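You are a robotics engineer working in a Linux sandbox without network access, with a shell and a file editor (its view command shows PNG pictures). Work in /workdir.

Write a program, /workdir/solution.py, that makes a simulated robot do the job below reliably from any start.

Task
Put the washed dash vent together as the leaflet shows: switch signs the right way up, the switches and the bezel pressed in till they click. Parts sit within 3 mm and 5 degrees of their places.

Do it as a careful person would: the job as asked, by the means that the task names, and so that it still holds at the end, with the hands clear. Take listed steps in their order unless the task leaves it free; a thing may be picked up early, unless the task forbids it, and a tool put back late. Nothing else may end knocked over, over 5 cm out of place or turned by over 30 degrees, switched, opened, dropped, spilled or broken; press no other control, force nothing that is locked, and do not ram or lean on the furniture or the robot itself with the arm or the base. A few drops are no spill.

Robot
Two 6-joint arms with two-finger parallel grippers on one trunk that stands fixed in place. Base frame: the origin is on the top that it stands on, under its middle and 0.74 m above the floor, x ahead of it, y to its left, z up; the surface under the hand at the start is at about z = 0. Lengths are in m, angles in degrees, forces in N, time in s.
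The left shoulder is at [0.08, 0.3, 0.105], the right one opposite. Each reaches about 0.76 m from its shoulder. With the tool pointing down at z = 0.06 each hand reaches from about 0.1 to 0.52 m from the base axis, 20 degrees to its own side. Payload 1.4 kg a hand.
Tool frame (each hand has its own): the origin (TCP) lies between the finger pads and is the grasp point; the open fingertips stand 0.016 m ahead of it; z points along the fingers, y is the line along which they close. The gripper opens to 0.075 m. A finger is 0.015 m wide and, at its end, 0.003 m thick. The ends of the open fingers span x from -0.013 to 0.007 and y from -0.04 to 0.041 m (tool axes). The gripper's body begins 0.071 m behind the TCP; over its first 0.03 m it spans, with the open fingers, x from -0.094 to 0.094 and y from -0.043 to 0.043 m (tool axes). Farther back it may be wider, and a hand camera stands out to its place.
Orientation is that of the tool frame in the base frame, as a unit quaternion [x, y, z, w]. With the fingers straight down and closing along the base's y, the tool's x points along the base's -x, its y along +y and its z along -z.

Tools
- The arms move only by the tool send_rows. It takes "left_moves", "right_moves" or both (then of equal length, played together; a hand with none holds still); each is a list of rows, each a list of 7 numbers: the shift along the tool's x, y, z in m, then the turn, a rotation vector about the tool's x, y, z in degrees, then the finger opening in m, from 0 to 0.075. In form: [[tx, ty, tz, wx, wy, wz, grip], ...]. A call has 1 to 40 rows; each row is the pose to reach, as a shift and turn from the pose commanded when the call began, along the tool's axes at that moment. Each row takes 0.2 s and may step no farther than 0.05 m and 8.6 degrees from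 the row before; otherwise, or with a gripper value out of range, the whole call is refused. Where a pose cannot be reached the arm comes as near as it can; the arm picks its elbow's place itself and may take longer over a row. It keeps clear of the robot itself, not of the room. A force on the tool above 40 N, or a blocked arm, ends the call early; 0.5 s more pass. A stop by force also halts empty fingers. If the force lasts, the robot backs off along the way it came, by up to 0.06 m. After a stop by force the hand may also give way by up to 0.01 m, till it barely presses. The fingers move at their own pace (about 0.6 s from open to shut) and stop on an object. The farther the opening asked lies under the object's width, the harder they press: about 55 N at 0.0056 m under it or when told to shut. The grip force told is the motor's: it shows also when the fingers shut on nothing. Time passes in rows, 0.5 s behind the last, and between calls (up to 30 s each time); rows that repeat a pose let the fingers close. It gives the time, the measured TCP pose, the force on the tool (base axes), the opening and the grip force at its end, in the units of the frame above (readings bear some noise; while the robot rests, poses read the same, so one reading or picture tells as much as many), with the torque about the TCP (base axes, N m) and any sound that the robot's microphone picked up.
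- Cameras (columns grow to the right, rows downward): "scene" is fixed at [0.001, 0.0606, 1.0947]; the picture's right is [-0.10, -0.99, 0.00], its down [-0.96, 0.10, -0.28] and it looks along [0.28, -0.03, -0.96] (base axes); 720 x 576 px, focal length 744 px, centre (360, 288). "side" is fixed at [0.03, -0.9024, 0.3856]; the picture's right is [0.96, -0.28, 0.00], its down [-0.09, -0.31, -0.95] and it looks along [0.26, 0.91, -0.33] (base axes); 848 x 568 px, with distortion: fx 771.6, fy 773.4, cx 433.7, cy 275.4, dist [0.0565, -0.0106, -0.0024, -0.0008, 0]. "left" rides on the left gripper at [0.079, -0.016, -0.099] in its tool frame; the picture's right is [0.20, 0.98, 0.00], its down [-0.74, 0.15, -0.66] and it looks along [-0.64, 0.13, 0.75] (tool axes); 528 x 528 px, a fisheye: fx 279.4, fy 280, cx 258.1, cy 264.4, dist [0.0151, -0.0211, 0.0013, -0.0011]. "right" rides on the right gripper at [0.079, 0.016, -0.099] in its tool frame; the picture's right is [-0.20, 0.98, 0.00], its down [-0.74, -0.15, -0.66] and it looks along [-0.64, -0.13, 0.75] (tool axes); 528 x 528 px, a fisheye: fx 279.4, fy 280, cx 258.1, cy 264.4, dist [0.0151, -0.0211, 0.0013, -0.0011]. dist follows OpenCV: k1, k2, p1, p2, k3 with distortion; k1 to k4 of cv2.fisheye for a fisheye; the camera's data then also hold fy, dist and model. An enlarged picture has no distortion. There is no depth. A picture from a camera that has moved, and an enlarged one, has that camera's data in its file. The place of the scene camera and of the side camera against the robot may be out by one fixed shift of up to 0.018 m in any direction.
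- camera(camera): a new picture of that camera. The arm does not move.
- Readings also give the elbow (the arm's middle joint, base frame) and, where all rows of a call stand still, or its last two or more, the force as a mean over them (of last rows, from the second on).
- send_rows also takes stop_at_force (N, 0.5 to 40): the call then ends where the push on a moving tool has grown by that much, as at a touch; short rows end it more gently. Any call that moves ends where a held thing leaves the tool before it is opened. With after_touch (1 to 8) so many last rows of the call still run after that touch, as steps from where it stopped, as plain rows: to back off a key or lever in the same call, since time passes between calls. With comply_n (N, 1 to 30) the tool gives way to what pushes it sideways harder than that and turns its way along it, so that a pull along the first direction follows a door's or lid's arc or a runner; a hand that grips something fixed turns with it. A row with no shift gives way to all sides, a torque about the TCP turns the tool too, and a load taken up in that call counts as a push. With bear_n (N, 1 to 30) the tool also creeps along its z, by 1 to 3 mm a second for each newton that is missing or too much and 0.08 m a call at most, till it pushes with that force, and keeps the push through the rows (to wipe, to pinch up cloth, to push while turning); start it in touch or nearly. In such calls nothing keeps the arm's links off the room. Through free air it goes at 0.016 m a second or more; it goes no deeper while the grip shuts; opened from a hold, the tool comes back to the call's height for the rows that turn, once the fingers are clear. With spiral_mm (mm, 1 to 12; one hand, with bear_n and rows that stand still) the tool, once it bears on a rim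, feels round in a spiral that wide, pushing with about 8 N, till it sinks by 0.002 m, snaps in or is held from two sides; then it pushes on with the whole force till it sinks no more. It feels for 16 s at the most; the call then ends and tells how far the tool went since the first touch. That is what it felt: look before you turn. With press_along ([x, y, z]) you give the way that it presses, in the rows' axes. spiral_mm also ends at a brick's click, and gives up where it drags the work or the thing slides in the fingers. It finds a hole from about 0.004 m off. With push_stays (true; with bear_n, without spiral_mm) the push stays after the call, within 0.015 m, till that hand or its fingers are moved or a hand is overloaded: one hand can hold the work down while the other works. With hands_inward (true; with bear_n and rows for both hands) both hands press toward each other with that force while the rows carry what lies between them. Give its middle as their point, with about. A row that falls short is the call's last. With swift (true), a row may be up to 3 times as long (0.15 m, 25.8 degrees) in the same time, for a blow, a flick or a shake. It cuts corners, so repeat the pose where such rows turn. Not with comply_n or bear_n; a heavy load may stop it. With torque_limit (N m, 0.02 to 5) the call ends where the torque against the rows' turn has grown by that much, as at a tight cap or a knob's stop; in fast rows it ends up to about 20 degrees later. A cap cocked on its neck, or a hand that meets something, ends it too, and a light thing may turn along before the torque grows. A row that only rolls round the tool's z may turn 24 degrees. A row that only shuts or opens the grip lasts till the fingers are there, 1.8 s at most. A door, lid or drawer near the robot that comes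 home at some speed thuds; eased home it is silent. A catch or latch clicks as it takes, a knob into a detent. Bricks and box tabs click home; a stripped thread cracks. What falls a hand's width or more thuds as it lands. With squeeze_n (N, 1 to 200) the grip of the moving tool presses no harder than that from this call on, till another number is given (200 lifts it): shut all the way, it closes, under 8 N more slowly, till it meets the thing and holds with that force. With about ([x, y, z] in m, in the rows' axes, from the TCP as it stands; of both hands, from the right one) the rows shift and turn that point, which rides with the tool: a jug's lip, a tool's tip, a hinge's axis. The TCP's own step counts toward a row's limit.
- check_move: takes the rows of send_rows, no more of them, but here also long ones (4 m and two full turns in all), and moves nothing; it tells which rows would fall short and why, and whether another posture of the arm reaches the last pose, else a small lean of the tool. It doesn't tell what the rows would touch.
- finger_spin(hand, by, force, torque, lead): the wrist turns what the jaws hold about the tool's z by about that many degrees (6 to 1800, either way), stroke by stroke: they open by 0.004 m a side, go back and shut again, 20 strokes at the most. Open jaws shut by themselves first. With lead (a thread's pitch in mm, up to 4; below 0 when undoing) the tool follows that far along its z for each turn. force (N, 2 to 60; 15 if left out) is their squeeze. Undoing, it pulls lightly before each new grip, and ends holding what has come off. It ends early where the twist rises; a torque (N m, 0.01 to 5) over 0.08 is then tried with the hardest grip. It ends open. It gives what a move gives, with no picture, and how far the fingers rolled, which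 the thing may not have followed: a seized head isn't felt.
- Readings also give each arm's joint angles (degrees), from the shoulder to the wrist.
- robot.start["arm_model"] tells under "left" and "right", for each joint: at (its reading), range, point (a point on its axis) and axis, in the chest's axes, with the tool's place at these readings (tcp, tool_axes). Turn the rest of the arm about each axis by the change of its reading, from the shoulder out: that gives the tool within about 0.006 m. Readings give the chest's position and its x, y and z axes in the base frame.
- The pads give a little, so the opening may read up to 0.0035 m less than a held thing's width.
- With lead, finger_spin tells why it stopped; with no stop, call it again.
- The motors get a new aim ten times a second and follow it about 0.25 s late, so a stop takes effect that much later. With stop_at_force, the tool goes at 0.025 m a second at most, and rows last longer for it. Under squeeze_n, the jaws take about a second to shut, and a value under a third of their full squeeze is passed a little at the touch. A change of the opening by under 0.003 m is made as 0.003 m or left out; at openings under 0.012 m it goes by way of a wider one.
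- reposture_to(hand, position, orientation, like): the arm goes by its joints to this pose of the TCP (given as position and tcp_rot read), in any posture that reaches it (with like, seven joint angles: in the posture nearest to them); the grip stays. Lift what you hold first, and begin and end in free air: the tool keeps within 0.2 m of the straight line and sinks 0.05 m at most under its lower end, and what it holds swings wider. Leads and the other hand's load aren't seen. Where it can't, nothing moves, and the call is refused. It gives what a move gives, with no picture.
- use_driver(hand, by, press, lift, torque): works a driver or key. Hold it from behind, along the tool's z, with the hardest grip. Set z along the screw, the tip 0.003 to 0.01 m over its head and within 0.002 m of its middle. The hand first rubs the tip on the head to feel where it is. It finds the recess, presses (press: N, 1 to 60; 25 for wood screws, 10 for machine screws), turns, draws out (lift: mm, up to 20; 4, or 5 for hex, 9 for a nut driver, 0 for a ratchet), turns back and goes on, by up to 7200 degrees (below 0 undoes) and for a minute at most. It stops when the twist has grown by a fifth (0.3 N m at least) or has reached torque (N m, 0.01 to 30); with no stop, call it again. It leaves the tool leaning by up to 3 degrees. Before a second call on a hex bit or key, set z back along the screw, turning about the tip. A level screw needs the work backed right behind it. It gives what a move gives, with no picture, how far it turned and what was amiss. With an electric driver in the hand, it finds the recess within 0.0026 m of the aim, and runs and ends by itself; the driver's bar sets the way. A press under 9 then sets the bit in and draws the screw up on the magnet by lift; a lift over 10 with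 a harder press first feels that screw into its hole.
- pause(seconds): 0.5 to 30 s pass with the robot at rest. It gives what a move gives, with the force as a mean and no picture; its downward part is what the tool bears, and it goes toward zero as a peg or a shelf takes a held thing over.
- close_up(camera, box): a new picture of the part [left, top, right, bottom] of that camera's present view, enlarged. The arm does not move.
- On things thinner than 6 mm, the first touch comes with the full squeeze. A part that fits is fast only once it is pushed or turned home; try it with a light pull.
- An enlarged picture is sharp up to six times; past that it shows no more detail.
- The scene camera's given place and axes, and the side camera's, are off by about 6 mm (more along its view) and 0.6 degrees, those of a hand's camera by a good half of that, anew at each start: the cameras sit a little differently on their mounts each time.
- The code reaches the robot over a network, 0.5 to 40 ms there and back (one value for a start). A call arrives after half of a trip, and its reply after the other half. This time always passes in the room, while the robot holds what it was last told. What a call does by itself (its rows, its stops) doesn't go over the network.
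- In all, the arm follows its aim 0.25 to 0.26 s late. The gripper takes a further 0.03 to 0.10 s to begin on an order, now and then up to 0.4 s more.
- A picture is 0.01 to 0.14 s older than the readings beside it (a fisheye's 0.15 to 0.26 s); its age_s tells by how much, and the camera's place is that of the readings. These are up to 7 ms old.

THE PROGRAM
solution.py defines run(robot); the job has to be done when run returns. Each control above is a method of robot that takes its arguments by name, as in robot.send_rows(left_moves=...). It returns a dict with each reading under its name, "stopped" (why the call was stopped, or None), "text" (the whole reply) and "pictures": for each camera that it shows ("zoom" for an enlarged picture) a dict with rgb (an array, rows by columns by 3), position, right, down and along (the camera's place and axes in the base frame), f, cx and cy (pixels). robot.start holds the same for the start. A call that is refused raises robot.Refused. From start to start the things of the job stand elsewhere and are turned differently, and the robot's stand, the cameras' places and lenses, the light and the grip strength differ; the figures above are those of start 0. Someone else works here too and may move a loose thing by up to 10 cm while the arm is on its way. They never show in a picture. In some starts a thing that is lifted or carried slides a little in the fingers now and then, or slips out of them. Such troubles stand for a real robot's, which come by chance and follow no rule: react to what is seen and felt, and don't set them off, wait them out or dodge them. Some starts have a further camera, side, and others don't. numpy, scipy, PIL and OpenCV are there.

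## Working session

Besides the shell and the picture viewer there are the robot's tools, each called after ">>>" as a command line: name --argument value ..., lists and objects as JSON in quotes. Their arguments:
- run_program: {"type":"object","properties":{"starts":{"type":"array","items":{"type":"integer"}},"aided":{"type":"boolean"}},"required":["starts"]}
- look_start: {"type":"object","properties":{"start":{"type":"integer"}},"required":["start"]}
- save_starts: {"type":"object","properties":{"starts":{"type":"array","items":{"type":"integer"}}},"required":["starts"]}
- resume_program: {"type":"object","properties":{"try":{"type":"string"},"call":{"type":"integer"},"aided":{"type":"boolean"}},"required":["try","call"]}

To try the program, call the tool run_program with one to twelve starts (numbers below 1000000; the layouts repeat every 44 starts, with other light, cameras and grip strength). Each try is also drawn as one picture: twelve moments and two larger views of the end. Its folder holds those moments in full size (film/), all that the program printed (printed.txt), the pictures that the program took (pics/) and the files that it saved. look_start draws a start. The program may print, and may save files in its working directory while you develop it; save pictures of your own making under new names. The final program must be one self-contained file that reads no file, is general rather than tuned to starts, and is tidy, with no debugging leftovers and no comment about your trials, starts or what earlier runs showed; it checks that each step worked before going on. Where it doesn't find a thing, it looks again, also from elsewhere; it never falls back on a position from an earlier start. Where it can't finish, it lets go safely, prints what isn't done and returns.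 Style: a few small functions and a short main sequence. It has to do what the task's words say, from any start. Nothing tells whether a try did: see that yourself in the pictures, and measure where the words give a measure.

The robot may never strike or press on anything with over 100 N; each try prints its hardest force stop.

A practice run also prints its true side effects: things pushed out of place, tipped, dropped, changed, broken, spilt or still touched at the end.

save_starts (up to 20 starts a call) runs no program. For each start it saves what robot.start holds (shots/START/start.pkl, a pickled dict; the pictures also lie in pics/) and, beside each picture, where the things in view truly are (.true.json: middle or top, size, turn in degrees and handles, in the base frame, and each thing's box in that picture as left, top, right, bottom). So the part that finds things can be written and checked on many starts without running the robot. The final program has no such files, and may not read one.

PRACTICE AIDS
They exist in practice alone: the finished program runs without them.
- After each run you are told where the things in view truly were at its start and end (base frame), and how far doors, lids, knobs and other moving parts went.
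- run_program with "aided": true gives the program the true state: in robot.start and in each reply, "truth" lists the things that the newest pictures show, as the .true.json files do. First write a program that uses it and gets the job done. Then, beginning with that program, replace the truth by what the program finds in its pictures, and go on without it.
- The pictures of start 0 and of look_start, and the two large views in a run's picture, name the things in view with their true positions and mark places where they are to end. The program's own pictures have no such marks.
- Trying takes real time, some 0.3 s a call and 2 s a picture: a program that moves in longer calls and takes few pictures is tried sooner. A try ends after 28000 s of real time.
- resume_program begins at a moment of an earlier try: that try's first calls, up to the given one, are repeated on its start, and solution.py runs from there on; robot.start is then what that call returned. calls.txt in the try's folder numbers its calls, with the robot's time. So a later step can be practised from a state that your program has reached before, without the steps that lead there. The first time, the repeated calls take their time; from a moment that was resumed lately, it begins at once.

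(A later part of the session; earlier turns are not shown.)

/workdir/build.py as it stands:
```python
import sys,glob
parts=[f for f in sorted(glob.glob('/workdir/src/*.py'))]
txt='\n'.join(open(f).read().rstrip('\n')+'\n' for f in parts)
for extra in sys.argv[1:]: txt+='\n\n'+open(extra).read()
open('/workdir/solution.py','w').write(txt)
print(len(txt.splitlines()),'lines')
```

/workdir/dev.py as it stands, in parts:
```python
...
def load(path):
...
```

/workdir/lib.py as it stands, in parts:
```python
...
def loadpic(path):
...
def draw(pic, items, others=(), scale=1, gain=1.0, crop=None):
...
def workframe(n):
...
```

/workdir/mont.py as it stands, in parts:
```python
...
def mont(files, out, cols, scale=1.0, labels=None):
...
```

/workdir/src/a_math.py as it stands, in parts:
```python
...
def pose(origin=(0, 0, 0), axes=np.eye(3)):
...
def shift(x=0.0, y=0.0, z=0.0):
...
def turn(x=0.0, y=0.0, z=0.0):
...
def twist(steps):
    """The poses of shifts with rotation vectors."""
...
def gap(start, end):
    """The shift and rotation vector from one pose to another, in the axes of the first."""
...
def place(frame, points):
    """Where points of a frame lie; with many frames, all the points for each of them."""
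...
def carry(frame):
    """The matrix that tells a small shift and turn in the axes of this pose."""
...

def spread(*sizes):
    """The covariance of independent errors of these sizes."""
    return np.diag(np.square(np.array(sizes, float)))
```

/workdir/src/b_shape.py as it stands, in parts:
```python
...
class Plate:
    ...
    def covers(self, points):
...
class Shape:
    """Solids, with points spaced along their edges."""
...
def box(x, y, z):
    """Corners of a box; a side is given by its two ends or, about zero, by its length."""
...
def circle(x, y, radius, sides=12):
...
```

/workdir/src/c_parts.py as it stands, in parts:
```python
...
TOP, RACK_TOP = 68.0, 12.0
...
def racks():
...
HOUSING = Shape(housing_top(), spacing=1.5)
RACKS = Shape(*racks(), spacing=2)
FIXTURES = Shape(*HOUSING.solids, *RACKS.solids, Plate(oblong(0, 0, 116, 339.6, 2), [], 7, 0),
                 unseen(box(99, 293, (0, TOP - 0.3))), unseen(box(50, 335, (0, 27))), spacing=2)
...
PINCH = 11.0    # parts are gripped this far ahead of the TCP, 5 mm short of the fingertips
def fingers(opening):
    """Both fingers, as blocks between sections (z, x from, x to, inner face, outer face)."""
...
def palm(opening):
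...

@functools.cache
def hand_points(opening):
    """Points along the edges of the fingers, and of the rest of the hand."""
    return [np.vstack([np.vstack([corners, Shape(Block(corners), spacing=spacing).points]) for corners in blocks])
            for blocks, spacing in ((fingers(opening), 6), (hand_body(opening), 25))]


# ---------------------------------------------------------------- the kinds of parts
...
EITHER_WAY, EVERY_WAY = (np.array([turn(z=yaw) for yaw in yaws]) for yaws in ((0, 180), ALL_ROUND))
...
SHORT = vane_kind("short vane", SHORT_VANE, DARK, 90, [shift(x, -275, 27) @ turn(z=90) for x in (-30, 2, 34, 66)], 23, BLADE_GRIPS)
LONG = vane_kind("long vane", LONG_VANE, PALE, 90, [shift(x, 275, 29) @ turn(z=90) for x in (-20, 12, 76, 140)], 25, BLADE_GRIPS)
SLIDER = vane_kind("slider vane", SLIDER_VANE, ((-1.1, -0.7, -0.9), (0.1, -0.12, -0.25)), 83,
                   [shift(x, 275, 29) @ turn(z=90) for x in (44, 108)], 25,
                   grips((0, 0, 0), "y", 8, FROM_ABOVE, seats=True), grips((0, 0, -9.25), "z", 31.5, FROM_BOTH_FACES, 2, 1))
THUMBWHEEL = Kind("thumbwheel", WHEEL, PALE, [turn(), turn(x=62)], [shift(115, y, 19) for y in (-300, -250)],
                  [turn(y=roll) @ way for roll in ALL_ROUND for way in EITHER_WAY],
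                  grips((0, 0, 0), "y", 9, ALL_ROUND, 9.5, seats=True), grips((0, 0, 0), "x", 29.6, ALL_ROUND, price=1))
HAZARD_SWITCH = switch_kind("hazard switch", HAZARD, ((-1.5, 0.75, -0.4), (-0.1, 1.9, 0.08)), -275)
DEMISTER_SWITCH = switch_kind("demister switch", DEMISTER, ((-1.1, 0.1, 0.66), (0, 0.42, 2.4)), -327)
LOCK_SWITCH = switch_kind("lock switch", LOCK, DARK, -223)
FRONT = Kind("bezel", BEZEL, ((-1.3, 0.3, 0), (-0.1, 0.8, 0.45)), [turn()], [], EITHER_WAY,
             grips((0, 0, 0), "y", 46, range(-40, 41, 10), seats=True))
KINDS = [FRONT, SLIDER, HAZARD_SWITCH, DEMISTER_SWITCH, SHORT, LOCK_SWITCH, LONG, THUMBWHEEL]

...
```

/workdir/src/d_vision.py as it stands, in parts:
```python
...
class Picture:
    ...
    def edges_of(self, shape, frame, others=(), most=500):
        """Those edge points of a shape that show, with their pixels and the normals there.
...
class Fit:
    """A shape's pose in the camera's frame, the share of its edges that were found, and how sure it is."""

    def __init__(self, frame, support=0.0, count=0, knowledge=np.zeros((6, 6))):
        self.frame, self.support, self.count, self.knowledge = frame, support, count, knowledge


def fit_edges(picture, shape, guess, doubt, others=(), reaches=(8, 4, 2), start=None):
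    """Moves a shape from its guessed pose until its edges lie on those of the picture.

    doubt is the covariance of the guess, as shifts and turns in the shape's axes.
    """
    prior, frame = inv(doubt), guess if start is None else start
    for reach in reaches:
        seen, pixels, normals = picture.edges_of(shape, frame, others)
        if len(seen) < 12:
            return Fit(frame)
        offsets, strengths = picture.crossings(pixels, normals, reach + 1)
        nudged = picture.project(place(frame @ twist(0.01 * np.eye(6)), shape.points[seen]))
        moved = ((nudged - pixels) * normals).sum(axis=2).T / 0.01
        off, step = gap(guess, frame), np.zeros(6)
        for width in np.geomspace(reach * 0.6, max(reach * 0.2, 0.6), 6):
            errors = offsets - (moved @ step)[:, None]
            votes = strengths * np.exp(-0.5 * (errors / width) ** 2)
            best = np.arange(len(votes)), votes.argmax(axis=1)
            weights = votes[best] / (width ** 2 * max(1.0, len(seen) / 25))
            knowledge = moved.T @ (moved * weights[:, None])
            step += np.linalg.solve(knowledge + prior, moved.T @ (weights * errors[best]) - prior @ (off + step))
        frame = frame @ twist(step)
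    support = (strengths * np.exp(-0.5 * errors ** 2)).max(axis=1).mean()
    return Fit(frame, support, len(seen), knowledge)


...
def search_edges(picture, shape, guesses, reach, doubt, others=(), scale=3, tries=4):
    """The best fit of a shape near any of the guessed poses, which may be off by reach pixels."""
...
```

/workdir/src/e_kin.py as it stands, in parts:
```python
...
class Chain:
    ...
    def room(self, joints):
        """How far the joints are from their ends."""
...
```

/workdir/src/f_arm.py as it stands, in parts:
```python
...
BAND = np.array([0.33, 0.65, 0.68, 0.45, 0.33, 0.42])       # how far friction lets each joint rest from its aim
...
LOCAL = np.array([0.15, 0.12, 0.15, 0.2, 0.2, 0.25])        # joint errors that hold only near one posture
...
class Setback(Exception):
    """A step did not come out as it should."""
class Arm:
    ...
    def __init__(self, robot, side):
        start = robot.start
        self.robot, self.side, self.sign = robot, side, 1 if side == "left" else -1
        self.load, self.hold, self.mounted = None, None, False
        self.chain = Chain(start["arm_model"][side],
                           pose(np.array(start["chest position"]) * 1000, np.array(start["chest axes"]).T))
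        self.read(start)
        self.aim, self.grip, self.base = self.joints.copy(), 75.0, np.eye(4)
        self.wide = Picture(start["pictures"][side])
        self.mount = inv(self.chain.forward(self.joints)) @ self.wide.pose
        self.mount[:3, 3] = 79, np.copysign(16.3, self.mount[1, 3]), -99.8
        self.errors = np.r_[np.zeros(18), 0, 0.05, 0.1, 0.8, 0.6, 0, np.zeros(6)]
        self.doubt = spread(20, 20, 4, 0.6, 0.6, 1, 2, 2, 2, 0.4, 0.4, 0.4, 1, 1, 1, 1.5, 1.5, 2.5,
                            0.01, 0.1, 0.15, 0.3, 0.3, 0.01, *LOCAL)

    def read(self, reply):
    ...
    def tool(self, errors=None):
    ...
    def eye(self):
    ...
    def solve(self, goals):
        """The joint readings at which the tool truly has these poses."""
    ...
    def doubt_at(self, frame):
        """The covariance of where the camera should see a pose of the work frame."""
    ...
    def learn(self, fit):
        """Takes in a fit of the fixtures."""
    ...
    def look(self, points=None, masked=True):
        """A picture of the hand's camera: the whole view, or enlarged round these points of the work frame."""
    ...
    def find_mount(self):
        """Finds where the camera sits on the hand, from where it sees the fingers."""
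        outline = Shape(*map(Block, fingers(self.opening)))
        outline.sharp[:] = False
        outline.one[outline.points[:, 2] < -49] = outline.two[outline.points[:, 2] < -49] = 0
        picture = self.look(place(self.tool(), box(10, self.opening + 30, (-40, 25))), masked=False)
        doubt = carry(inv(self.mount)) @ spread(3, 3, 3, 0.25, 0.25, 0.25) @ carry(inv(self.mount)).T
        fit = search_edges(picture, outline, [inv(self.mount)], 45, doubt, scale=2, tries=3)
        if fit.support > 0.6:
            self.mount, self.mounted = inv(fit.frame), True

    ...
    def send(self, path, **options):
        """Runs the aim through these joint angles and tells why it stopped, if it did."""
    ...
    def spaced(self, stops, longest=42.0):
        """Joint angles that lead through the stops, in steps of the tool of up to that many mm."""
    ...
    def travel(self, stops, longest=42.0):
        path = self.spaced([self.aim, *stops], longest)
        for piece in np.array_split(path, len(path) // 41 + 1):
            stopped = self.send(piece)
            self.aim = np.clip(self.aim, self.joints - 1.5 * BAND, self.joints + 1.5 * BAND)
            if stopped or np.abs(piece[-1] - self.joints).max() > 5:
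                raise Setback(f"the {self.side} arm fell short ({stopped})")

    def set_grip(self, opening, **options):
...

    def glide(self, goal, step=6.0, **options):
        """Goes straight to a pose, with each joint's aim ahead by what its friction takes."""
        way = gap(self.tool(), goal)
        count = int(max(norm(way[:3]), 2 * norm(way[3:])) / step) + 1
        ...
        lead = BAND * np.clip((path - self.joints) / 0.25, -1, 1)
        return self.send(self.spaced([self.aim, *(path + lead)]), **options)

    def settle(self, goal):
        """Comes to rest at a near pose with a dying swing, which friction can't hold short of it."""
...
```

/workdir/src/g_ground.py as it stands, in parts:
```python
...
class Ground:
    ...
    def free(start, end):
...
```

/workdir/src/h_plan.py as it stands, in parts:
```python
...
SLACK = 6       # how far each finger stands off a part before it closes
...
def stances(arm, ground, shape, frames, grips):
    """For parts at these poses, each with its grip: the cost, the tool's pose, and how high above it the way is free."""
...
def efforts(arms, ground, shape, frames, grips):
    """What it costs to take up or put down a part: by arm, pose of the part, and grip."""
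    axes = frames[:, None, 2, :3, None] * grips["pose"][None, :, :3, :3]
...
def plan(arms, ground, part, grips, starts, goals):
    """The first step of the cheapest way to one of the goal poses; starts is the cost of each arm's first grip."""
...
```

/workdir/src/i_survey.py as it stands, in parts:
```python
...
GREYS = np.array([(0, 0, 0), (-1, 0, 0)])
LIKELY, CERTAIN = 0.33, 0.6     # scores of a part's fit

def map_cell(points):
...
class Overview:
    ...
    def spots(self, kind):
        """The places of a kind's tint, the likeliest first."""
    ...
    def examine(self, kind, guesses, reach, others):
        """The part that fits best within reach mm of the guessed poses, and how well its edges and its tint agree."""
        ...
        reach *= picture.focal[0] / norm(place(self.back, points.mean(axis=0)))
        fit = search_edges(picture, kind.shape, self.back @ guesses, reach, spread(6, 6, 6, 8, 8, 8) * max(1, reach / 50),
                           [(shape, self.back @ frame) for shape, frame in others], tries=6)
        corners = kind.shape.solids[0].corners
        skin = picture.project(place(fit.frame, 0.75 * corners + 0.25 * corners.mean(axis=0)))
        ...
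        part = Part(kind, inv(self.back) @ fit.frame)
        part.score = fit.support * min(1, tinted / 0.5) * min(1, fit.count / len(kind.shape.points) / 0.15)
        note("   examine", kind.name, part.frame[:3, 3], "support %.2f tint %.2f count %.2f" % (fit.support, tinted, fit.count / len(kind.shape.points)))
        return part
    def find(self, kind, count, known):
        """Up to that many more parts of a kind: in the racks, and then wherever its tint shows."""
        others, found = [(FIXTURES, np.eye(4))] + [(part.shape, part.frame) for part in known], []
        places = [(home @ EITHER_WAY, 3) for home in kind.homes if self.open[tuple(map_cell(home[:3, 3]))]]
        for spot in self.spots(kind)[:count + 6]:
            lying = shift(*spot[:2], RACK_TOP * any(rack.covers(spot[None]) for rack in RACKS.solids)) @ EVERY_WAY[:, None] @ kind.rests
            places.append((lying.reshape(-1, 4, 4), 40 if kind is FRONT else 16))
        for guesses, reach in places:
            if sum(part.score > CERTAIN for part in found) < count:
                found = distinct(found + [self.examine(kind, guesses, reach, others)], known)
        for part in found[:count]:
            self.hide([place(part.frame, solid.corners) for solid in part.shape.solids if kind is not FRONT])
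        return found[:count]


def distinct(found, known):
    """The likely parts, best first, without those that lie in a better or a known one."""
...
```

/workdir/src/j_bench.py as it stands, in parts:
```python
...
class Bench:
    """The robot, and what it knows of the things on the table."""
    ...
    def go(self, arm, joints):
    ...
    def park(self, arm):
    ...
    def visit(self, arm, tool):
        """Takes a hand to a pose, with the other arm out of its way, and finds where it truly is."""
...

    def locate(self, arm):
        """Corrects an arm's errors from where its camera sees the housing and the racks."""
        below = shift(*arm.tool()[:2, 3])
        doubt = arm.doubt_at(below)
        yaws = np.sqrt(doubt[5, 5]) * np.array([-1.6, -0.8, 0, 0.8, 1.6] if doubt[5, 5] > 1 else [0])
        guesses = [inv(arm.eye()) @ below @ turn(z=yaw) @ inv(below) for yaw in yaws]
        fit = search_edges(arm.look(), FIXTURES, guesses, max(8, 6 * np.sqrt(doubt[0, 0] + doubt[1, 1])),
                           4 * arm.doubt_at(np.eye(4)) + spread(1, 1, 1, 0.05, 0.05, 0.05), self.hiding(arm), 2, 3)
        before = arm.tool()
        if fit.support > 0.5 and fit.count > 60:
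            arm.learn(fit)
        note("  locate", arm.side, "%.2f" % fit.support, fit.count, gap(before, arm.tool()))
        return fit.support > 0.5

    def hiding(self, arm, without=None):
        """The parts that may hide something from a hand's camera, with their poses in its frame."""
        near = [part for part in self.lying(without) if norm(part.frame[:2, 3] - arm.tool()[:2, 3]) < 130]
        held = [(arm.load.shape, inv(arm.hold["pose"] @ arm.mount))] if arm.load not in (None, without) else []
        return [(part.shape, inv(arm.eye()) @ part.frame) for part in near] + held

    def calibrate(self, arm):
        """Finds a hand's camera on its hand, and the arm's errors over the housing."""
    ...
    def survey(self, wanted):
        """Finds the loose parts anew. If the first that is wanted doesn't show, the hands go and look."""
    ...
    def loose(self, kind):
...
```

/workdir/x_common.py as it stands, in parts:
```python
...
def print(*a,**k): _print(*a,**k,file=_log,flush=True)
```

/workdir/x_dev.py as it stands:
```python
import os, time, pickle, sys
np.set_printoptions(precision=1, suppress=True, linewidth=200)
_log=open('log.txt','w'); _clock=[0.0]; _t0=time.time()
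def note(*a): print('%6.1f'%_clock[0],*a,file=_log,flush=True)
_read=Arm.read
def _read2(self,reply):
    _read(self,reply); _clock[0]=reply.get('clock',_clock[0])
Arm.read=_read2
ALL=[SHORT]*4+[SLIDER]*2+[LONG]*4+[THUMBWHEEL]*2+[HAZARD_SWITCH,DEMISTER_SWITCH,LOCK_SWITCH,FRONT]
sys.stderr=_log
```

View /workdir/v/a.png

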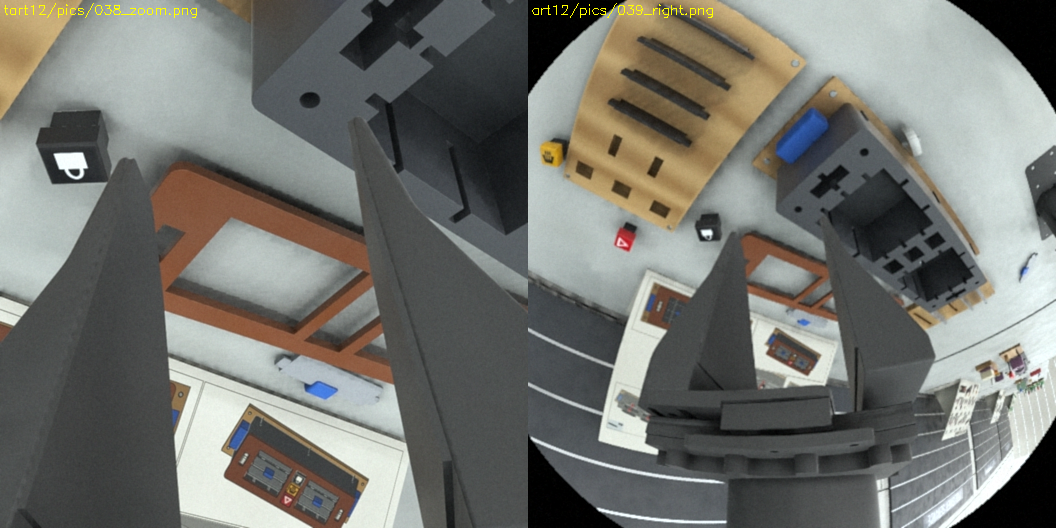

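```bash
cd /workdir && cat > t28.py <<'E'
from t22 import *
for n in (8,31,12):
  W=workframe(n)
  for side in ('left','right'):
    fs=sorted(glob.glob(f'runs/017_start{n}/pics/*_{side}.png'))[1:]; out=[]
    for f in fs:
        p=loadpic(f); g=inv(p.pose)@W; below=shift(*(inv(W)@p.pose)[:2,3])
        fit=search_edges(p,FIXTURES,[g@below@turn(z=a)@inv(below) for a in range(-8,9,2)],50,spread(30,30,20,4,4,4),scale=2,tries=8)
        print(n,f[-13:],'%.2f'%fit.support,gap(inv(W)@p.pose,inv(fit.frame)),json.load(open(f[:-3]+'json')).get('age_s'),p.pose[:3,3])
E
python3 t28.py
```

```text
8 /025_left.png 0.89 [-1.69 -5.03  1.41 -1.17  0.54  0.3 ] 0.238 [181.1 233.2 252.1]
8 /027_left.png 0.84 [ 4.   -7.23  0.5  -1.06  2.25 -0.16] 0.229 [182.5 112.7 253.5]
8 /040_left.png 0.83 [10.31  0.41  1.68 -0.57  2.17 -0.87] 0.252 [284.1 152.9 249. ]
8 /041_left.png 0.93 [-0.23 -4.39  2.22 -0.89  0.57  0.29] 0.239 [283.8 152.5 249. ]
8 033_right.png 0.89 [-11.03   1.91  -2.1    1.72   0.96  -0.92] 0.223 [ 191.6 -181.1  252.1]
8 035_right.png 0.55 [-15.61   1.95  -0.49   1.88  -0.02  -0.55] 0.241 [178.  -51.3 251.2]
8 053_right.png 0.73 [-17.08   1.11  -3.12   1.97  -0.18  -0.26] 0.216 [ 114.4 -139.3  248.3]
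8 054_right.png 0.73 [-13.46   0.24  -3.53   2.14   0.96  -1.  ] 0.239 [ 114.  -139.6  248.3]
31 /027_left.png 0.86 [-6.63 -7.76  5.7   0.25  1.13 -2.48] 0.237 [202.2  57.1 248.4]
31 /030_left.png 0.86 [-7.74 -9.08  4.61  0.59  1.32 -1.95] 0.22 [182.9  -9.2 225.9]
31 /043_left.png 0.92 [ 3.92 -5.58  4.72  0.06  2.23 -2.84] 0.224 [268.6  42.3 218.9]
31 /044_left.png 0.92 [-4.99 -6.61  3.62  0.27  0.68 -2.33] 0.227 [267.4  41.6 218.9]
31 035_right.png 0.91 [ 7.51 -2.92  2.43 -0.1  -2.57  2.85] 0.204 [ 181.8 -302.   251.2]
31 038_right.png 0.87 [ 3.41 -4.21  1.25  0.   -4.08  3.25] 0.221 [ 151.3 -218.   248.9]
31 059_right.png 0.87 [ 7.64 -3.58  2.35 -0.1  -3.74  3.19] 0.201 [  75.6 -282.8  254.5]
31 060_right.png 0.86 [ 7.89 -5.11  1.04 -0.03 -2.81  2.51] 0.227 [  75.4 -282.8  254.5]
12 /031_left.png 0.91 [ 4.8   4.53  2.41  3.93 -0.3   0.44] 0.226 [157.5 270.2 252.7]
12 /033_left.png 0.50 [20.27 -8.97  0.21  1.42  0.31  0.61] 0.238 [149.4 180.1 248.7]
12 /046_left.png 0.60 [ 6.19 -1.27  1.38  1.72  1.17  0.26] 0.247 [270.8 231.8 244.3]
12 /047_left.png 0.91 [ 7.11  4.53  2.62  4.3  -0.42  0.23] 0.224 [270.  231.4 244. ]
12 039_right.png 0.44 [-35.44 -17.21   3.16   1.6    2.35  -0.97] 0.209 [184.3 -98.6 251.6]
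12 041_right.png 0.48 [-42.17 -34.73   0.25   0.89   2.92  -1.3 ] 0.23 [157.7  -1.5 235.6]
12 063_right.png 0.40 [-55.64 -30.8   -0.84  -0.31   2.36  -1.6 ] 0.228 [103.9 -36.9 264.2]
12 064_right.png 0.40 [-57.7  -19.15  -0.8    1.85   5.9   -3.78] 0.204 [103.6 -36.9 264.2]
```

```bash
cd /workdir && cat > t29.py <<'E'
from t22 import *
n=12; W=workframe(n); ims=[]
for f in ('039_right','064_right'):
    p=loadpic(f'runs/017_start12/pics/{f}.png'); g=inv(p.pose)@W
    t0=time.time()
    fit=search_edges(p,FIXTURES,[turn(x=a,y=b,z=c)@g for a in (-4,0,4) for b in (-4,0,4) for c in range(-9,10,3)],24,spread(30,30,20,6,6,6),scale=2,tries=8)
    print('%.2f'%fit.support,gap(inv(W)@p.pose,inv(fit.frame)),time.time()-t0)
    ims.append(draw(p,[(FIXTURES,g),(FIXTURES,fit.frame)],scale=1.5))
mont(ims,'v/a.png',2)
E
python3 t29.py
```

```text
0.84 [-14.61   1.59   8.78   5.01  -0.49  -3.69] 0.5937814712524414
0.74 [-19.51  -2.66   7.62   5.24  -0.87  -4.37] 0.5898354053497314
```

View /workdir/v/a.png

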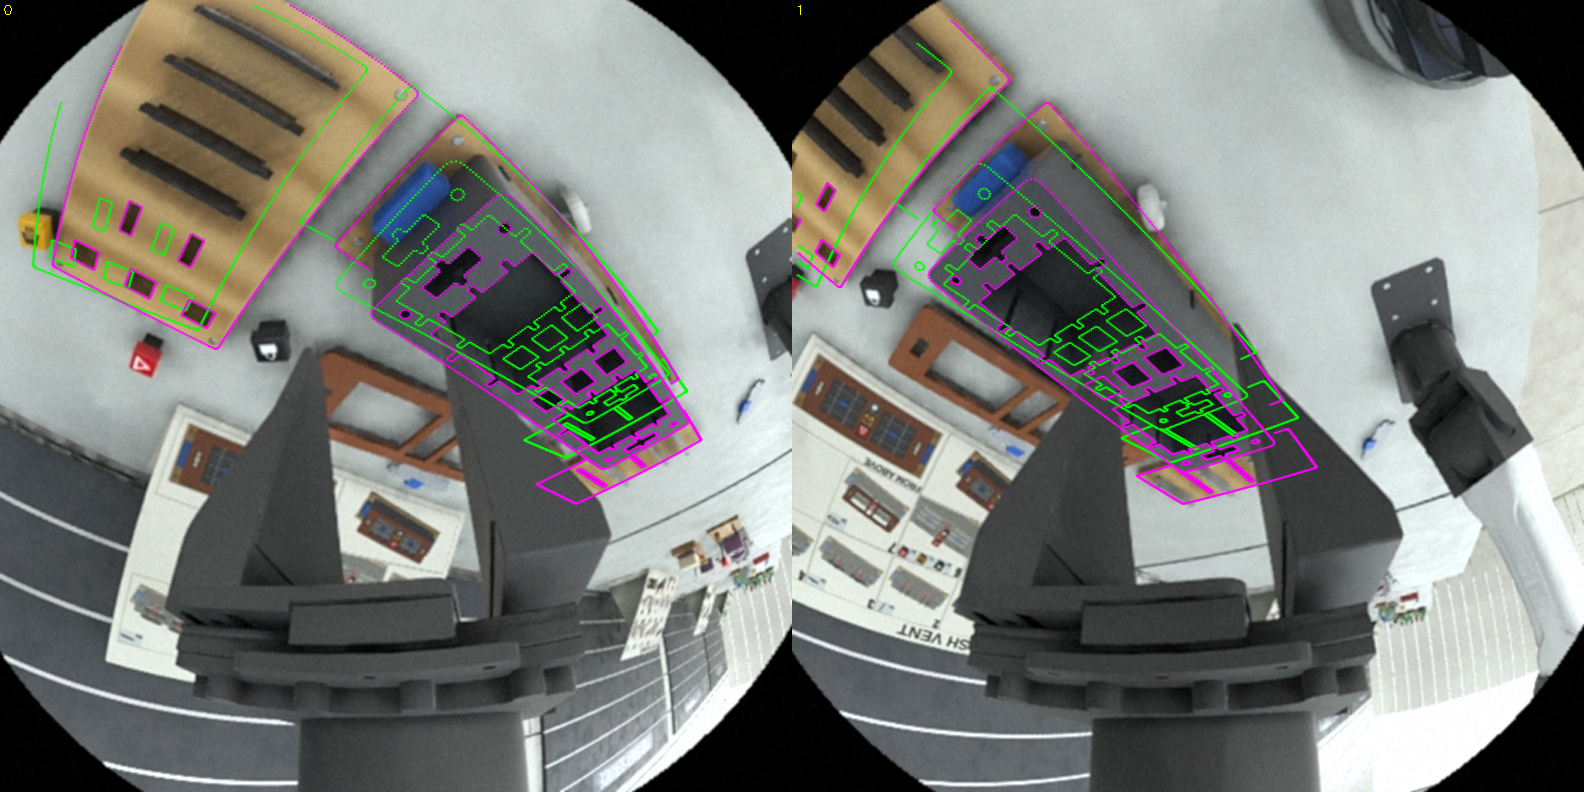

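```bash
cd /workdir && cat > ed.py <<'E'
def sub(f,a,b):
    f='/workdir/src/'+f if '/' not in f else f
    s=open(f).read(); assert a in s,(f,a); assert s.count(a)==1,(f,'many',a); open(f,'w').write(s.replace(a,b))
def between(f,a,b,new):
    f='/workdir/src/'+f if '/' not in f else f
    s=open(f).read(); i=s.index(a); j=s.index(b,i) if b else len(s); open(f,'w').write(s[:i]+new+s[j:])
E
python3 - <<'E'
from ed import *
sub('d_vision.py','''    """A shape's pose in the camera's frame, the share of its edges that were found, and how sure it is."""

    def __init__(self, frame, support=0.0, count=0, knowledge=np.zeros((6, 6))):
        self.frame, self.support, self.count, self.knowledge = frame, support, count, knowledge
''','''    """A shape's pose in the camera's frame and how sure it is.

    support is the share of its edges that were found; least is that share in the worst direction.
    """

    def __init__(self, frame, support=0.0, least=0.0, count=0, knowledge=np.zeros((6, 6))):
        self.frame, self.support, self.least, self.count, self.knowledge = frame, support, least, count, knowledge
''')
sub('d_vision.py','''    support = (strengths * np.exp(-0.5 * errors ** 2)).max(axis=1).mean()
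    return Fit(frame, support, len(seen), knowledge)''','''    found = (strengths * np.exp(-0.5 * errors ** 2)).max(axis=1)
    shares = np.linalg.eigvals(np.linalg.solve(normals.T @ normals + np.eye(2), normals.T @ (normals * found[:, None])))
    return Fit(frame, found.mean(), shares.real.min(), len(seen), knowledge)''')
sub('a_math.py','''def spread(*sizes):
    """The covariance of independent errors of these sizes."""
    return np.diag(np.square(np.array(sizes, float)))''','''def spread(*sizes):
    """The covariance of independent errors of these sizes."""
    return np.diag(np.square(np.array(sizes, float)))


def told_in(frame, doubt):
    """The covariance of a small shift and turn, told in the axes of this pose."""
    return carry(frame) @ doubt @ carry(frame).T''')
sub('f_arm.py','''        doubt = carry(inv(self.mount)) @ spread(3, 3, 3, 0.25, 0.25, 0.25) @ carry(inv(self.mount)).T
''','''        doubt = told_in(inv(self.mount), spread(3, 3, 3, 0.25, 0.25, 0.25))
''')
sub('f_arm.py','''        self.doubt = spread(20, 20, 4, 0.6, 0.6, 1, 2, 2, 2, 0.4, 0.4, 0.4, 1, 1, 1, 1.5, 1.5, 2.5,
                            0.01, 0.1, 0.15, 0.3, 0.3, 0.01, *LOCAL)
''','''        self.doubt = FIRST_DOUBT.copy()
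''')
sub('f_arm.py','''BALLS = ''','''FIRST_DOUBT = spread(15, 15, 4, 0.6, 0.6, 1, 2, 2, 2, 0.4, 0.4, 0.4, 1, 1, 1, 2, 2, 2.5, 0.01, 0.1, 0.15, 0.3, 0.3, 0.01, *LOCAL)
BALLS = ''')
sub('f_arm.py','path = self.spaced([self.aim, *stops], longest)','path = self.spaced([self.aim, *stops, stops[-1], stops[-1]], longest)')
sub('f_arm.py','return self.send(self.spaced([self.aim, *(path + lead)]), **options)','return self.send(self.spaced([self.aim, *(path + lead), (path + lead)[-1]]), **options)')
between('j_bench.py','    def locate(','    def hiding(','''    def locate(self, arm):
        """Corrects an arm's errors from where its camera sees the housing and the racks."""
        picture, expected, hiding = arm.look(), inv(arm.eye()), self.hiding(arm)
        doubt = 4 * arm.doubt_at(np.eye(4)) + spread(1, 1, 1, 0.05, 0.05, 0.05)
        fit = search_edges(picture, FIXTURES, [expected], 12, doubt, hiding, 2, 2)
        if fit.support < 0.72 and len(picture.edges_of(FIXTURES, expected, hiding)[0]) > 300:
            guesses = [turn(*turned) @ expected for turned in itertools.product((-4, 0, 4), (-4, 0, 4), range(-9, 10, 3))]
            wider = search_edges(picture, FIXTURES, guesses, 30, spread(30, 30, 20, 6, 6, 6), hiding, 2, 8)
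            note("  locate wider %.2f %.2f" % (fit.support, wider.support))
            if wider.support > max(fit.support + 0.1, 0.7):
                fit, arm.doubt = wider, arm.doubt + FIRST_DOUBT / 4
        before = arm.tool()
        if fit.support > 0.62 and fit.least > 0.4 and fit.count > 60:
            arm.learn(fit)
        note("  locate", arm.side, "%.2f %.2f" % (fit.support, fit.least), fit.count, gap(before, arm.tool()))

''')
between('i_survey.py','        fit = search_edges(picture, kind.shape, self.back @ guesses','        corners = kind','''        fit = search_edges(picture, kind.shape, self.back @ guesses, reach, spread(*[4 + reach / 15] * 3, 8, 8, 8),
                           [(shape, self.back @ frame) for shape, frame in others], tries=6)
''')
sub('i_survey.py','part.score = fit.support * min(','part.score = (fit.support + fit.least) / 2 * min(')
sub('i_survey.py','"support %.2f tint %.2f count %.2f" % (fit.support, tinted,','"support %.2f %.2f tint %.2f count %.2f" % (fit.support, fit.least, tinted,')
between('i_survey.py','        others, found = ','        for part in found[:count]','''        others, found = [(FIXTURES, np.eye(4))] + [(part.shape, part.frame) for part in known], []
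        for home in kind.homes:
            if self.open[tuple(map_cell(home[:3, 3]))]:
                part = self.examine(kind, home @ EITHER_WAY, 3, others)
                part.frame = min(home @ EITHER_WAY, key=lambda frame: norm(gap(frame, part.frame)))
                part.score *= 1.5
                found = distinct(found + [part], known)
        for spot in self.spots(kind)[:count + 6]:
            if sum(part.score > CERTAIN for part in found) < count:
                lying = shift(*spot[:2], RACK_TOP * any(rack.covers(spot[None]) for rack in RACKS.solids)) @ EVERY_WAY[:, None] @ kind.rests
                found = distinct(found + [self.examine(kind, lying.reshape(-1, 4, 4), 40 if kind is FRONT else 16, others)], known)
''')
sub('i_survey.py','LIKELY, CERTAIN = 0.33, 0.6 ','LIKELY, CERTAIN = 0.3, 0.65')
E
grep -n "def plan" -A8 src/h_plan.py | head -12
```

```text
116:def plan(arms, ground, part, grips, starts, goals):
117-    """The first step of the cheapest way to one of the goal poses; starts is the cost of each arm's first grip."""
118-    direct = efforts(arms, ground, part.shape, goals, grips) + np.where(grips["seats"], 0, np.inf)
119-    ahead = direct.min(axis=1)
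120-    if (starts + ahead).min() < starts.min() + ahead.min() + SET_DOWN:
121-        side, way = np.unravel_index((starts + ahead).argmin(), starts.shape)
122-        return Step(arms[side], grips[way], "seat", goals[direct[side, :, way].argmin()])
123-    spots = table_poses(arms, ground, part.kind)
124-    table, (places, air) = efforts(arms, ground, part.shape, spots, grips), air_efforts(arms, ground, grips)
```

```bash
cd /workdir && cat > src/k_skills.py <<'E'

# ---------------------------------------------------------------- taking and putting

def around(points, margin):
    """The corners of a box that holds these points with a margin."""
    return box(*zip(points.min(axis=0) - margin, points.max(axis=0) + margin))


def sight(bench, arm, part, off):
    """Finds a part again with a hand's camera. It may lie that many mm from where it was seen."""
    picture, back = arm.look(around(place(part.frame, part.shape.corners), off + 5)), inv(arm.eye())
    hiding = bench.hiding(arm, part) + [(HOUSING if abs(part.frame[:2, 3] / (50, 147)).max() < 1 else FIXTURES, back)]
    reach, axes = off * picture.focal[0] / norm((back @ part.frame)[:3, 3]), pose(axes=part.frame[:3, :3])
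    aloft = part not in bench.lying()
    doubt = told_in(axes, spread(off, off, off if aloft else 2.5, 5, 5, off)) + 4 * arm.doubt_at(part.frame)
    guesses = [back @ part.frame @ inv(axes) @ turn(z=yaw * off) @ axes for yaw in (0, -0.6, 0.6)]
    fit = search_edges(picture, part.shape, guesses, reach, doubt, hiding)
    if off > 5 and not aloft and fit.support < 0.7:
        middle = place(part.frame, part.shape.corners.mean(axis=0))
        other = search_edges(picture, part.shape, back @ lying_at(part.kind, middle), reach, spread(5, 5, 5, 8, 8, 8), hiding, tries=6)
        note("  sight any %.2f %.2f" % (other.support, other.least))
        fit = other if other.support + other.least > fit.support + fit.least + 0.25 else fit
    note("  sight", part.kind.name, "%.2f %.2f" % (fit.support, fit.least), fit.count, told_in and np.r_[(inv(back) @ fit.frame - part.frame)[:3, 3], gap(part.frame, inv(back) @ fit.frame)[3:]])
    snap("sight", picture, [(part.shape, fit.frame)], hiding)
    if fit.support < 0.35:
        raise Setback(f"the {part.kind.name} is not where it was")
    part.frame = inv(back) @ fit.frame


def check_hold(arm, picture=None):
    """Finds how a part lies in the fingers."""
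    shape, in_tool = arm.load.shape, inv(arm.hold["pose"])
    picture = picture or arm.look(around(place(arm.tool() @ in_tool, shape.corners), 8))
    doubt, back = told_in(shift(z=-PINCH) @ in_tool, spread(2, 0.6, 2, 2, 5, 1.5)), inv(arm.mount)
    fit = search_edges(picture, shape, [back @ in_tool], 9, doubt, tries=2)
    if fit.support < 0.65:
        guesses = [back @ shift(z=PINCH) @ turn(y=slid) @ shift(z=-PINCH) @ in_tool for slid in range(-42, 43, 6)]
        slid = search_edges(picture, shape, guesses, 45, 4 * doubt)
        note("  hold wider %.2f %.2f" % (slid.support, slid.least))
        fit = slid if slid.support > fit.support + 0.1 else fit
    note("  hold %.2f %.2f" % (fit.support, fit.least), fit.count, gap(inv(in_tool @ inv(in_tool) @ shift(z=PINCH)) @ np.eye(4), inv(shift(z=PINCH)) @ arm.mount @ fit.frame @ inv(in_tool) @ np.eye(4)) if 0 else gap(np.eye(4), shift(z=-PINCH) @ arm.mount @ fit.frame @ inv(in_tool) @ shift(z=PINCH)), "opening %.1f" % arm.opening)
    snap("hold", picture, [(shape, fit.frame)])
    if fit.support > 0.35:
        arm.hold["pose"] = inv(arm.mount @ fit.frame)


def stance(bench, arm, part, frame, grip):
    """The tool's pose for a part at a pose, and how high above that the way is free."""
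    costs, tools, lifts = stances(arm, bench.ground(part), part.shape, frame[None], np.array([grip]))
    if np.isinf(costs[0]):
        raise Setback(f"the {arm.side} hand has no room at the {part.kind.name}")
    return tools[0], lifts[0]


def close_on(arm, part, grip):
    arm.set_grip(0)
    note("  closed %.1f of %.1f" % (arm.opening, grip["width"]))
    if not max(grip["width"] - 4, 1.2) < arm.opening < grip["width"] + 2.5:
        arm.set_grip(grip["width"] + 2 * SLACK)
        raise Setback(f"the {arm.side} hand missed the {part.kind.name}")
    slid = gap(grip["pose"], inv(part.frame) @ arm.tool()) * (1, 0, 1, 0, 1, 0)
    arm.load, arm.hold = part, grip.copy()
    arm.hold["pose"] = grip["pose"] @ twist(slid)


def let_go(arm, slack=SLACK):
    part, arm.load = arm.load, None
    part.frame = arm.tool() @ inv(arm.hold["pose"])
    arm.set_grip(arm.hold["width"] + 2 * slack)


def rise(arm, height):
    start = arm.tool()
    arm.glide(shift(z=min(height, 18)) @ start)
    if height > 20:
        arm.glide(shift(z=height) @ start, 20)


def pick(bench, arm, part, grip):
    note("pick", part.kind.name, arm.side, part.frame[:3, 3], "width", grip["width"], "tool z", (part.frame @ grip["pose"])[:3, 2] * 10)
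    arm.grip = grip["width"] + 2 * SLACK
    tool, lift = stance(bench, arm, part, part.frame, grip)
    bench.visit(arm, shift(z=lift) @ tool)
    sight(bench, arm, part, 12)
    tool, lift = stance(bench, arm, part, part.frame, grip)
    above = place(part.frame, part.shape.corners)[:, 2].max() + 8 - place(tool, (0, 0, 16))[2]
    arm.reach(shift(z=min(above, lift)) @ tool, 12)
    sight(bench, arm, part, 4)
    tool, lift = stance(bench, arm, part, part.frame, grip)
    arm.reach(tool)
    close_on(arm, part, grip)
    rise(arm, lift)
    check_hold(arm)


def put_down(bench, arm, frame):
    note("put down", arm.load.kind.name, frame[:3, 3])
    part = arm.load
    lift = stance(bench, arm, part, frame, arm.hold)[1]
    bench.visit(arm, shift(z=lift) @ frame @ arm.hold["pose"])
    check_hold(arm)
    tool = stance(bench, arm, part, frame, arm.hold)[0]
    arm.reach(shift(z=12) @ tool, 12)
    arm.glide(shift(z=-2.5) @ tool, 4)
    let_go(arm)
    part.frame = frame
    rise(arm, lift)


def hand_over(bench, giver, frame, grip):
    note("hand over", giver.load.kind.name, "from", giver.side)
    part, taker = giver.load, bench.other(giver)
    bench.visit(giver, frame @ giver.hold["pose"])
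    check_hold(giver)
    part.frame, taker.grip = giver.tool() @ inv(giver.hold["pose"]), grip["width"] + 2 * SLACK
    bench.go(taker, taker.solve(part.frame @ grip["pose"] @ shift(z=-90)))
    bench.locate(taker)
    for off, behind in ((16, 25), (4, 0)):
        sight(bench, taker, part, off)
        taker.reach(part.frame @ grip["pose"] @ shift(z=-behind), 10 if behind else 6)
    close_on(taker, part, grip)
    let_go(giver)
    giver.glide(giver.tool() @ shift(z=-20))
    giver.glide(giver.tool() @ shift(z=-70), 15)
    bench.park(giver)
    check_hold(taker)


# ---------------------------------------------------------------- seating

def aim_at(bench, arm, goal):
    """Looks at the held part and the housing together; tells how far the part is from a pose."""
    corners = place(np.array([goal, arm.tool() @ inv(arm.hold["pose"])]), arm.load.shape.corners).reshape(-1, 3)
    picture = arm.look(around(np.vstack([corners, goal[:3, 3] + box(70, 70, 0)]), 8))
    check_hold(arm, picture)
    fit = fit_edges(picture, HOUSING, inv(arm.eye()), 4 * arm.doubt_at(np.eye(4)) + spread(0.5, 0.5, 0.5, 0.05, 0.05, 0.05),
                    bench.hiding(arm), (12, 6, 3, 2))
    before = arm.tool()
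    if fit.support > 0.5:
        arm.learn(fit)
    note("  aim %.2f" % fit.support, fit.count, "learnt", gap(before, arm.tool()), "off", gap(goal, arm.tool() @ inv(arm.hold["pose"])))
    snap("aim", picture, [(HOUSING, fit.frame)], bench.hiding(arm))
    return gap(goal, arm.tool() @ inv(arm.hold["pose"]))


def offer(bench, arm, mouth, height):
    """Lowers the held part into the mouth of its place; lifts and tries again where it lands on the rim."""
    for _ in range(5):
        arm.reach(shift(z=height) @ mouth @ arm.hold["pose"], 12)
        arm.settle(shift(z=height) @ mouth @ arm.hold["pose"])
        aim_at(bench, arm, mouth)
        arm.glide(mouth @ arm.hold["pose"], 4)
        off = aim_at(bench, arm, mouth)
        if off[2] < 4 and norm(off[:2]) < 3.5:
            return off
    raise Setback(f"the {arm.load.kind.name} doesn't go in")


def depth_of(bench, arm, part, seat):
    """Looks for a part in or over its seat, and tells how far from the seat it is."""
    picture, back = arm.look(around(place(seat, part.shape.corners), 16)), inv(arm.eye())
    hiding = bench.hiding(arm, part)
    housing = fit_edges(picture, HOUSING, back, 4 * arm.doubt_at(np.eye(4)) + spread(0.5, 0.5, 0.5, 0.05, 0.05, 0.05),
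                        hiding + [(part.shape, back @ seat)], (12, 6, 3, 2))
    back = housing.frame if housing.support > 0.5 else back
    fits = [fit_edges(picture, part.shape, back @ shift(z=up) @ seat, spread(0.7, 0.7, 2, 3, 2, 1), hiding + [(HOUSING, back)], (6, 3, 2))
            for up in np.linspace(0, part.kind.travel, int(part.kind.travel / 4) + 2)]
    fit = max(fits, key=lambda fit: fit.support)
    part.frame = inv(back) @ fit.frame
    note("  depth house %.2f" % housing.support, " ".join("%.2f" % one.support for one in fits), "->", gap(seat, part.frame), fit.count)
    snap("depth", picture, [(part.shape, fit.frame)], hiding + [(HOUSING, back)], keep=(back, seat, part.kind.name))
    return gap(seat, part.frame)


def drop_in(bench, arm, seat, mouth):
    """Lets a vane go over its slots and nudges it till it drops."""
    part = arm.load
    offer(bench, arm, mouth, 20)
    let_go(arm, 4)
    start = arm.tool()
    for reach in (7, 9):
        if depth_of(bench, arm, part, seat)[2] < part.kind.travel / 2:
            break
        for side in (1, -1, 0):
            arm.glide(start @ shift(y=side * reach), 2)


def fit_in(bench, arm, seat, mouth):
    part = arm.load
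    note("seat", part.kind.name, arm.side, mouth[:3, 3], "tool z", (mouth @ arm.hold["pose"])[:3, 2] * 10)
    lift = stance(bench, arm, part, mouth, arm.hold)[1]
    bench.visit(arm, shift(z=lift) @ mouth @ arm.hold["pose"])
    aim_at(bench, arm, mouth)
    drop_in(bench, arm, seat, mouth)
    rise(arm, 35)
    off = depth_of(bench, arm, part, seat)
    part.seated = True
E
cat > src/l_main.py <<'E'

# ---------------------------------------------------------------- the job

ACROSS = turn(z=90)
JOB = [*((SHORT, shift(0, y, 42.8)) for y in (86, 48, -48, -86)),
       *((SLIDER, shift(0, y, 64) @ ACROSS) for y in (67, -67)),
       *((LONG, shift(x, y, 64) @ ACROSS) for y in (67, -67) for x in (23, -23)),
       *((THUMBWHEEL, shift(0, y, 62)) for y in (131, -131)),
       (HAZARD_SWITCH, shift(27, 0, 80)), (DEMISTER_SWITCH, shift(0, 0, 80)), (LOCK_SWITCH, shift(-27, 0, 80)),
       (FRONT, shift(z=76))]


def next_step(bench, part, mouth):
    ground, grips = bench.ground(part), part.kind.grips
    if part in bench.lying():
        starts = efforts(bench.arms, ground, part.shape, part.frame[None], grips)[:, 0]
    else:
        holder = next(arm for arm in bench.arms if arm.load is part)
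        grips = np.append(grips, holder.hold)
        starts = np.full((2, len(grips)), np.inf)
        starts[bench.arms.index(holder), -1] = 0
    return plan(bench.arms, ground, part, grips, starts, mouth @ part.kind.twins)


def install(bench, part, seat):
    """Takes a part to its seat, by as many changes of grip as it needs."""
    for _ in range(8):
        step = next_step(bench, part, shift(z=part.kind.travel) @ seat)
        if step.arm.load is not part:
            pick(bench, step.arm, part, step.grip)
        elif step.action == "table":
            put_down(bench, step.arm, step.frame)
        elif step.action == "hand":
            hand_over(bench, step.arm, step.frame, step.next_grip)
        else:
            return fit_in(bench, step.arm, shift(z=-part.kind.travel) @ step.frame, step.frame)
    raise Setback(f"the {part.kind.name} doesn't get to its place")
E
python3 - <<'E'
from ed import *
sub('i_survey.py','''                lying = shift(*spot[:2], RACK_TOP * any(rack.covers(spot[None]) for rack in RACKS.solids)) @ EVERY_WAY[:, None] @ kind.rests
                found = distinct(found + [self.examine(kind, lying.reshape(-1, 4, 4), 40 if kind is FRONT else 16, others)], known)
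''','''                found = distinct(found + [self.examine(kind, lying_at(kind, spot), 40 if kind is FRONT else 16, others)], known)
''')
sub('i_survey.py','''def distinct(''','''def lying_at(kind, spot):
    """The poses in which a part may lie at a place."""
    height = RACK_TOP * any(rack.covers(spot[None]) for rack in RACKS.solids)
    return (shift(*spot[:2], height) @ EVERY_WAY[:, None] @ kind.rests).reshape(-1, 4, 4)


def distinct(''')
sub('c_parts.py','''KINDS = [''','''SHORT.travel, LONG.travel, SLIDER.travel, THUMBWHEEL.travel, FRONT.travel = 38, 17, 17, 6, 4
HAZARD_SWITCH.travel = DEMISTER_SWITCH.travel = LOCK_SWITCH.travel = 6
KINDS = [''')
sub('c_parts.py','''@functools.cache
def hand_points''','''@functools.cache
def hand_shape(opening):
    return Shape(*map(unseen, fingers(opening) + [palm(opening)]))


@functools.cache
def hand_points''')
sub('j_bench.py','''        return [(part.shape, inv(arm.eye()) @ part.frame) for part in near] + held''','''        other = self.other(arm)
        return [(part.shape, inv(arm.eye()) @ part.frame) for part in near] + held + [
            (hand_shape(round(other.opening)), inv(arm.eye()) @ other.tool())]''')
sub('j_bench.py','"""The parts that may hide something','"""The things that may hide something')
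between('f_arm.py','    def glide(','    def settle(','''    def glide(self, goal, step=6.0):
        """Goes straight to a pose, with each joint's aim ahead by what its friction takes."""
        way = gap(self.tool(), goal)
        count = int(max(norm(way[:3]), 2 * norm(way[3:])) / step) + 1
        path = self.solve(self.tool() @ twist(np.outer(np.arange(1, count + 1) / count, way)))
        if self.chain.room(path).min() < 0.3:
            raise Setback(f"the {self.side} arm is at the end of its reach")
        path += BAND * np.clip((path - self.joints) / 0.25, -1, 1)
        if stopped := self.send(self.spaced([self.aim, *path, path[-1]])):
            raise Setback(f"the {self.side} arm was stopped ({stopped})")

    def reach(self, goal, step=6.0):
        """Glides to a pose, and again where it has come to rest off it."""
        for _ in range(3):
            self.glide(goal, step)
            note("    reach", gap(goal, self.tool()))
            if norm(gap(goal, self.tool())[:3]) < 2:
                break

''')
E
cat >> x_dev.py <<'E'
def _draw(pic, items, others=()):
    im=np.clip(255*(pic.rgb[:,:,::-1]/255.)**0.7,0,255).astype(np.uint8).copy()
    for k,(shape,frame) in enumerate(items):
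        for u in pic.edges_of(shape,frame,others,most=400)[1]:
            cv2.circle(im,(int(round(u[0]*16)),int(round(u[1]*16))),10,[(0,255,0),(255,0,255)][k%2],-1,cv2.LINE_AA,4)
    return im
_snaps=[0]
def snap(name,pic,items,others=(),keep=None):
    _snaps[0]+=1; tag='s%03d_%s'%(_snaps[0],name); print('         [%s]'%tag,file=_log,flush=True)
    cv2.imwrite(tag+'.jpg',_draw(pic,items,others))
    if keep is not None: pickle.dump((pic.rgb,pic.focal,pic.centre,pic.blocked,keep),open(tag+'.pkl','wb'))
E
cat > x_r1.py <<'E'
import traceback
def run(robot):
    b=Bench(robot)
    for a in b.arms: b.calibrate(a)
    job=JOB[:10]
    b.survey([k for k,s in JOB])
    try:
        for kind,seat in job:
            install(b,b.loose(kind)[0],seat); note('real %.0f'%(time.time()-_t0))
    except Exception: traceback.print_exc()
E
python3 build.py x_dev.py x_r1.py && python3 -c "import solution"; rm -f log.txt
```

```text
1547 lines
```

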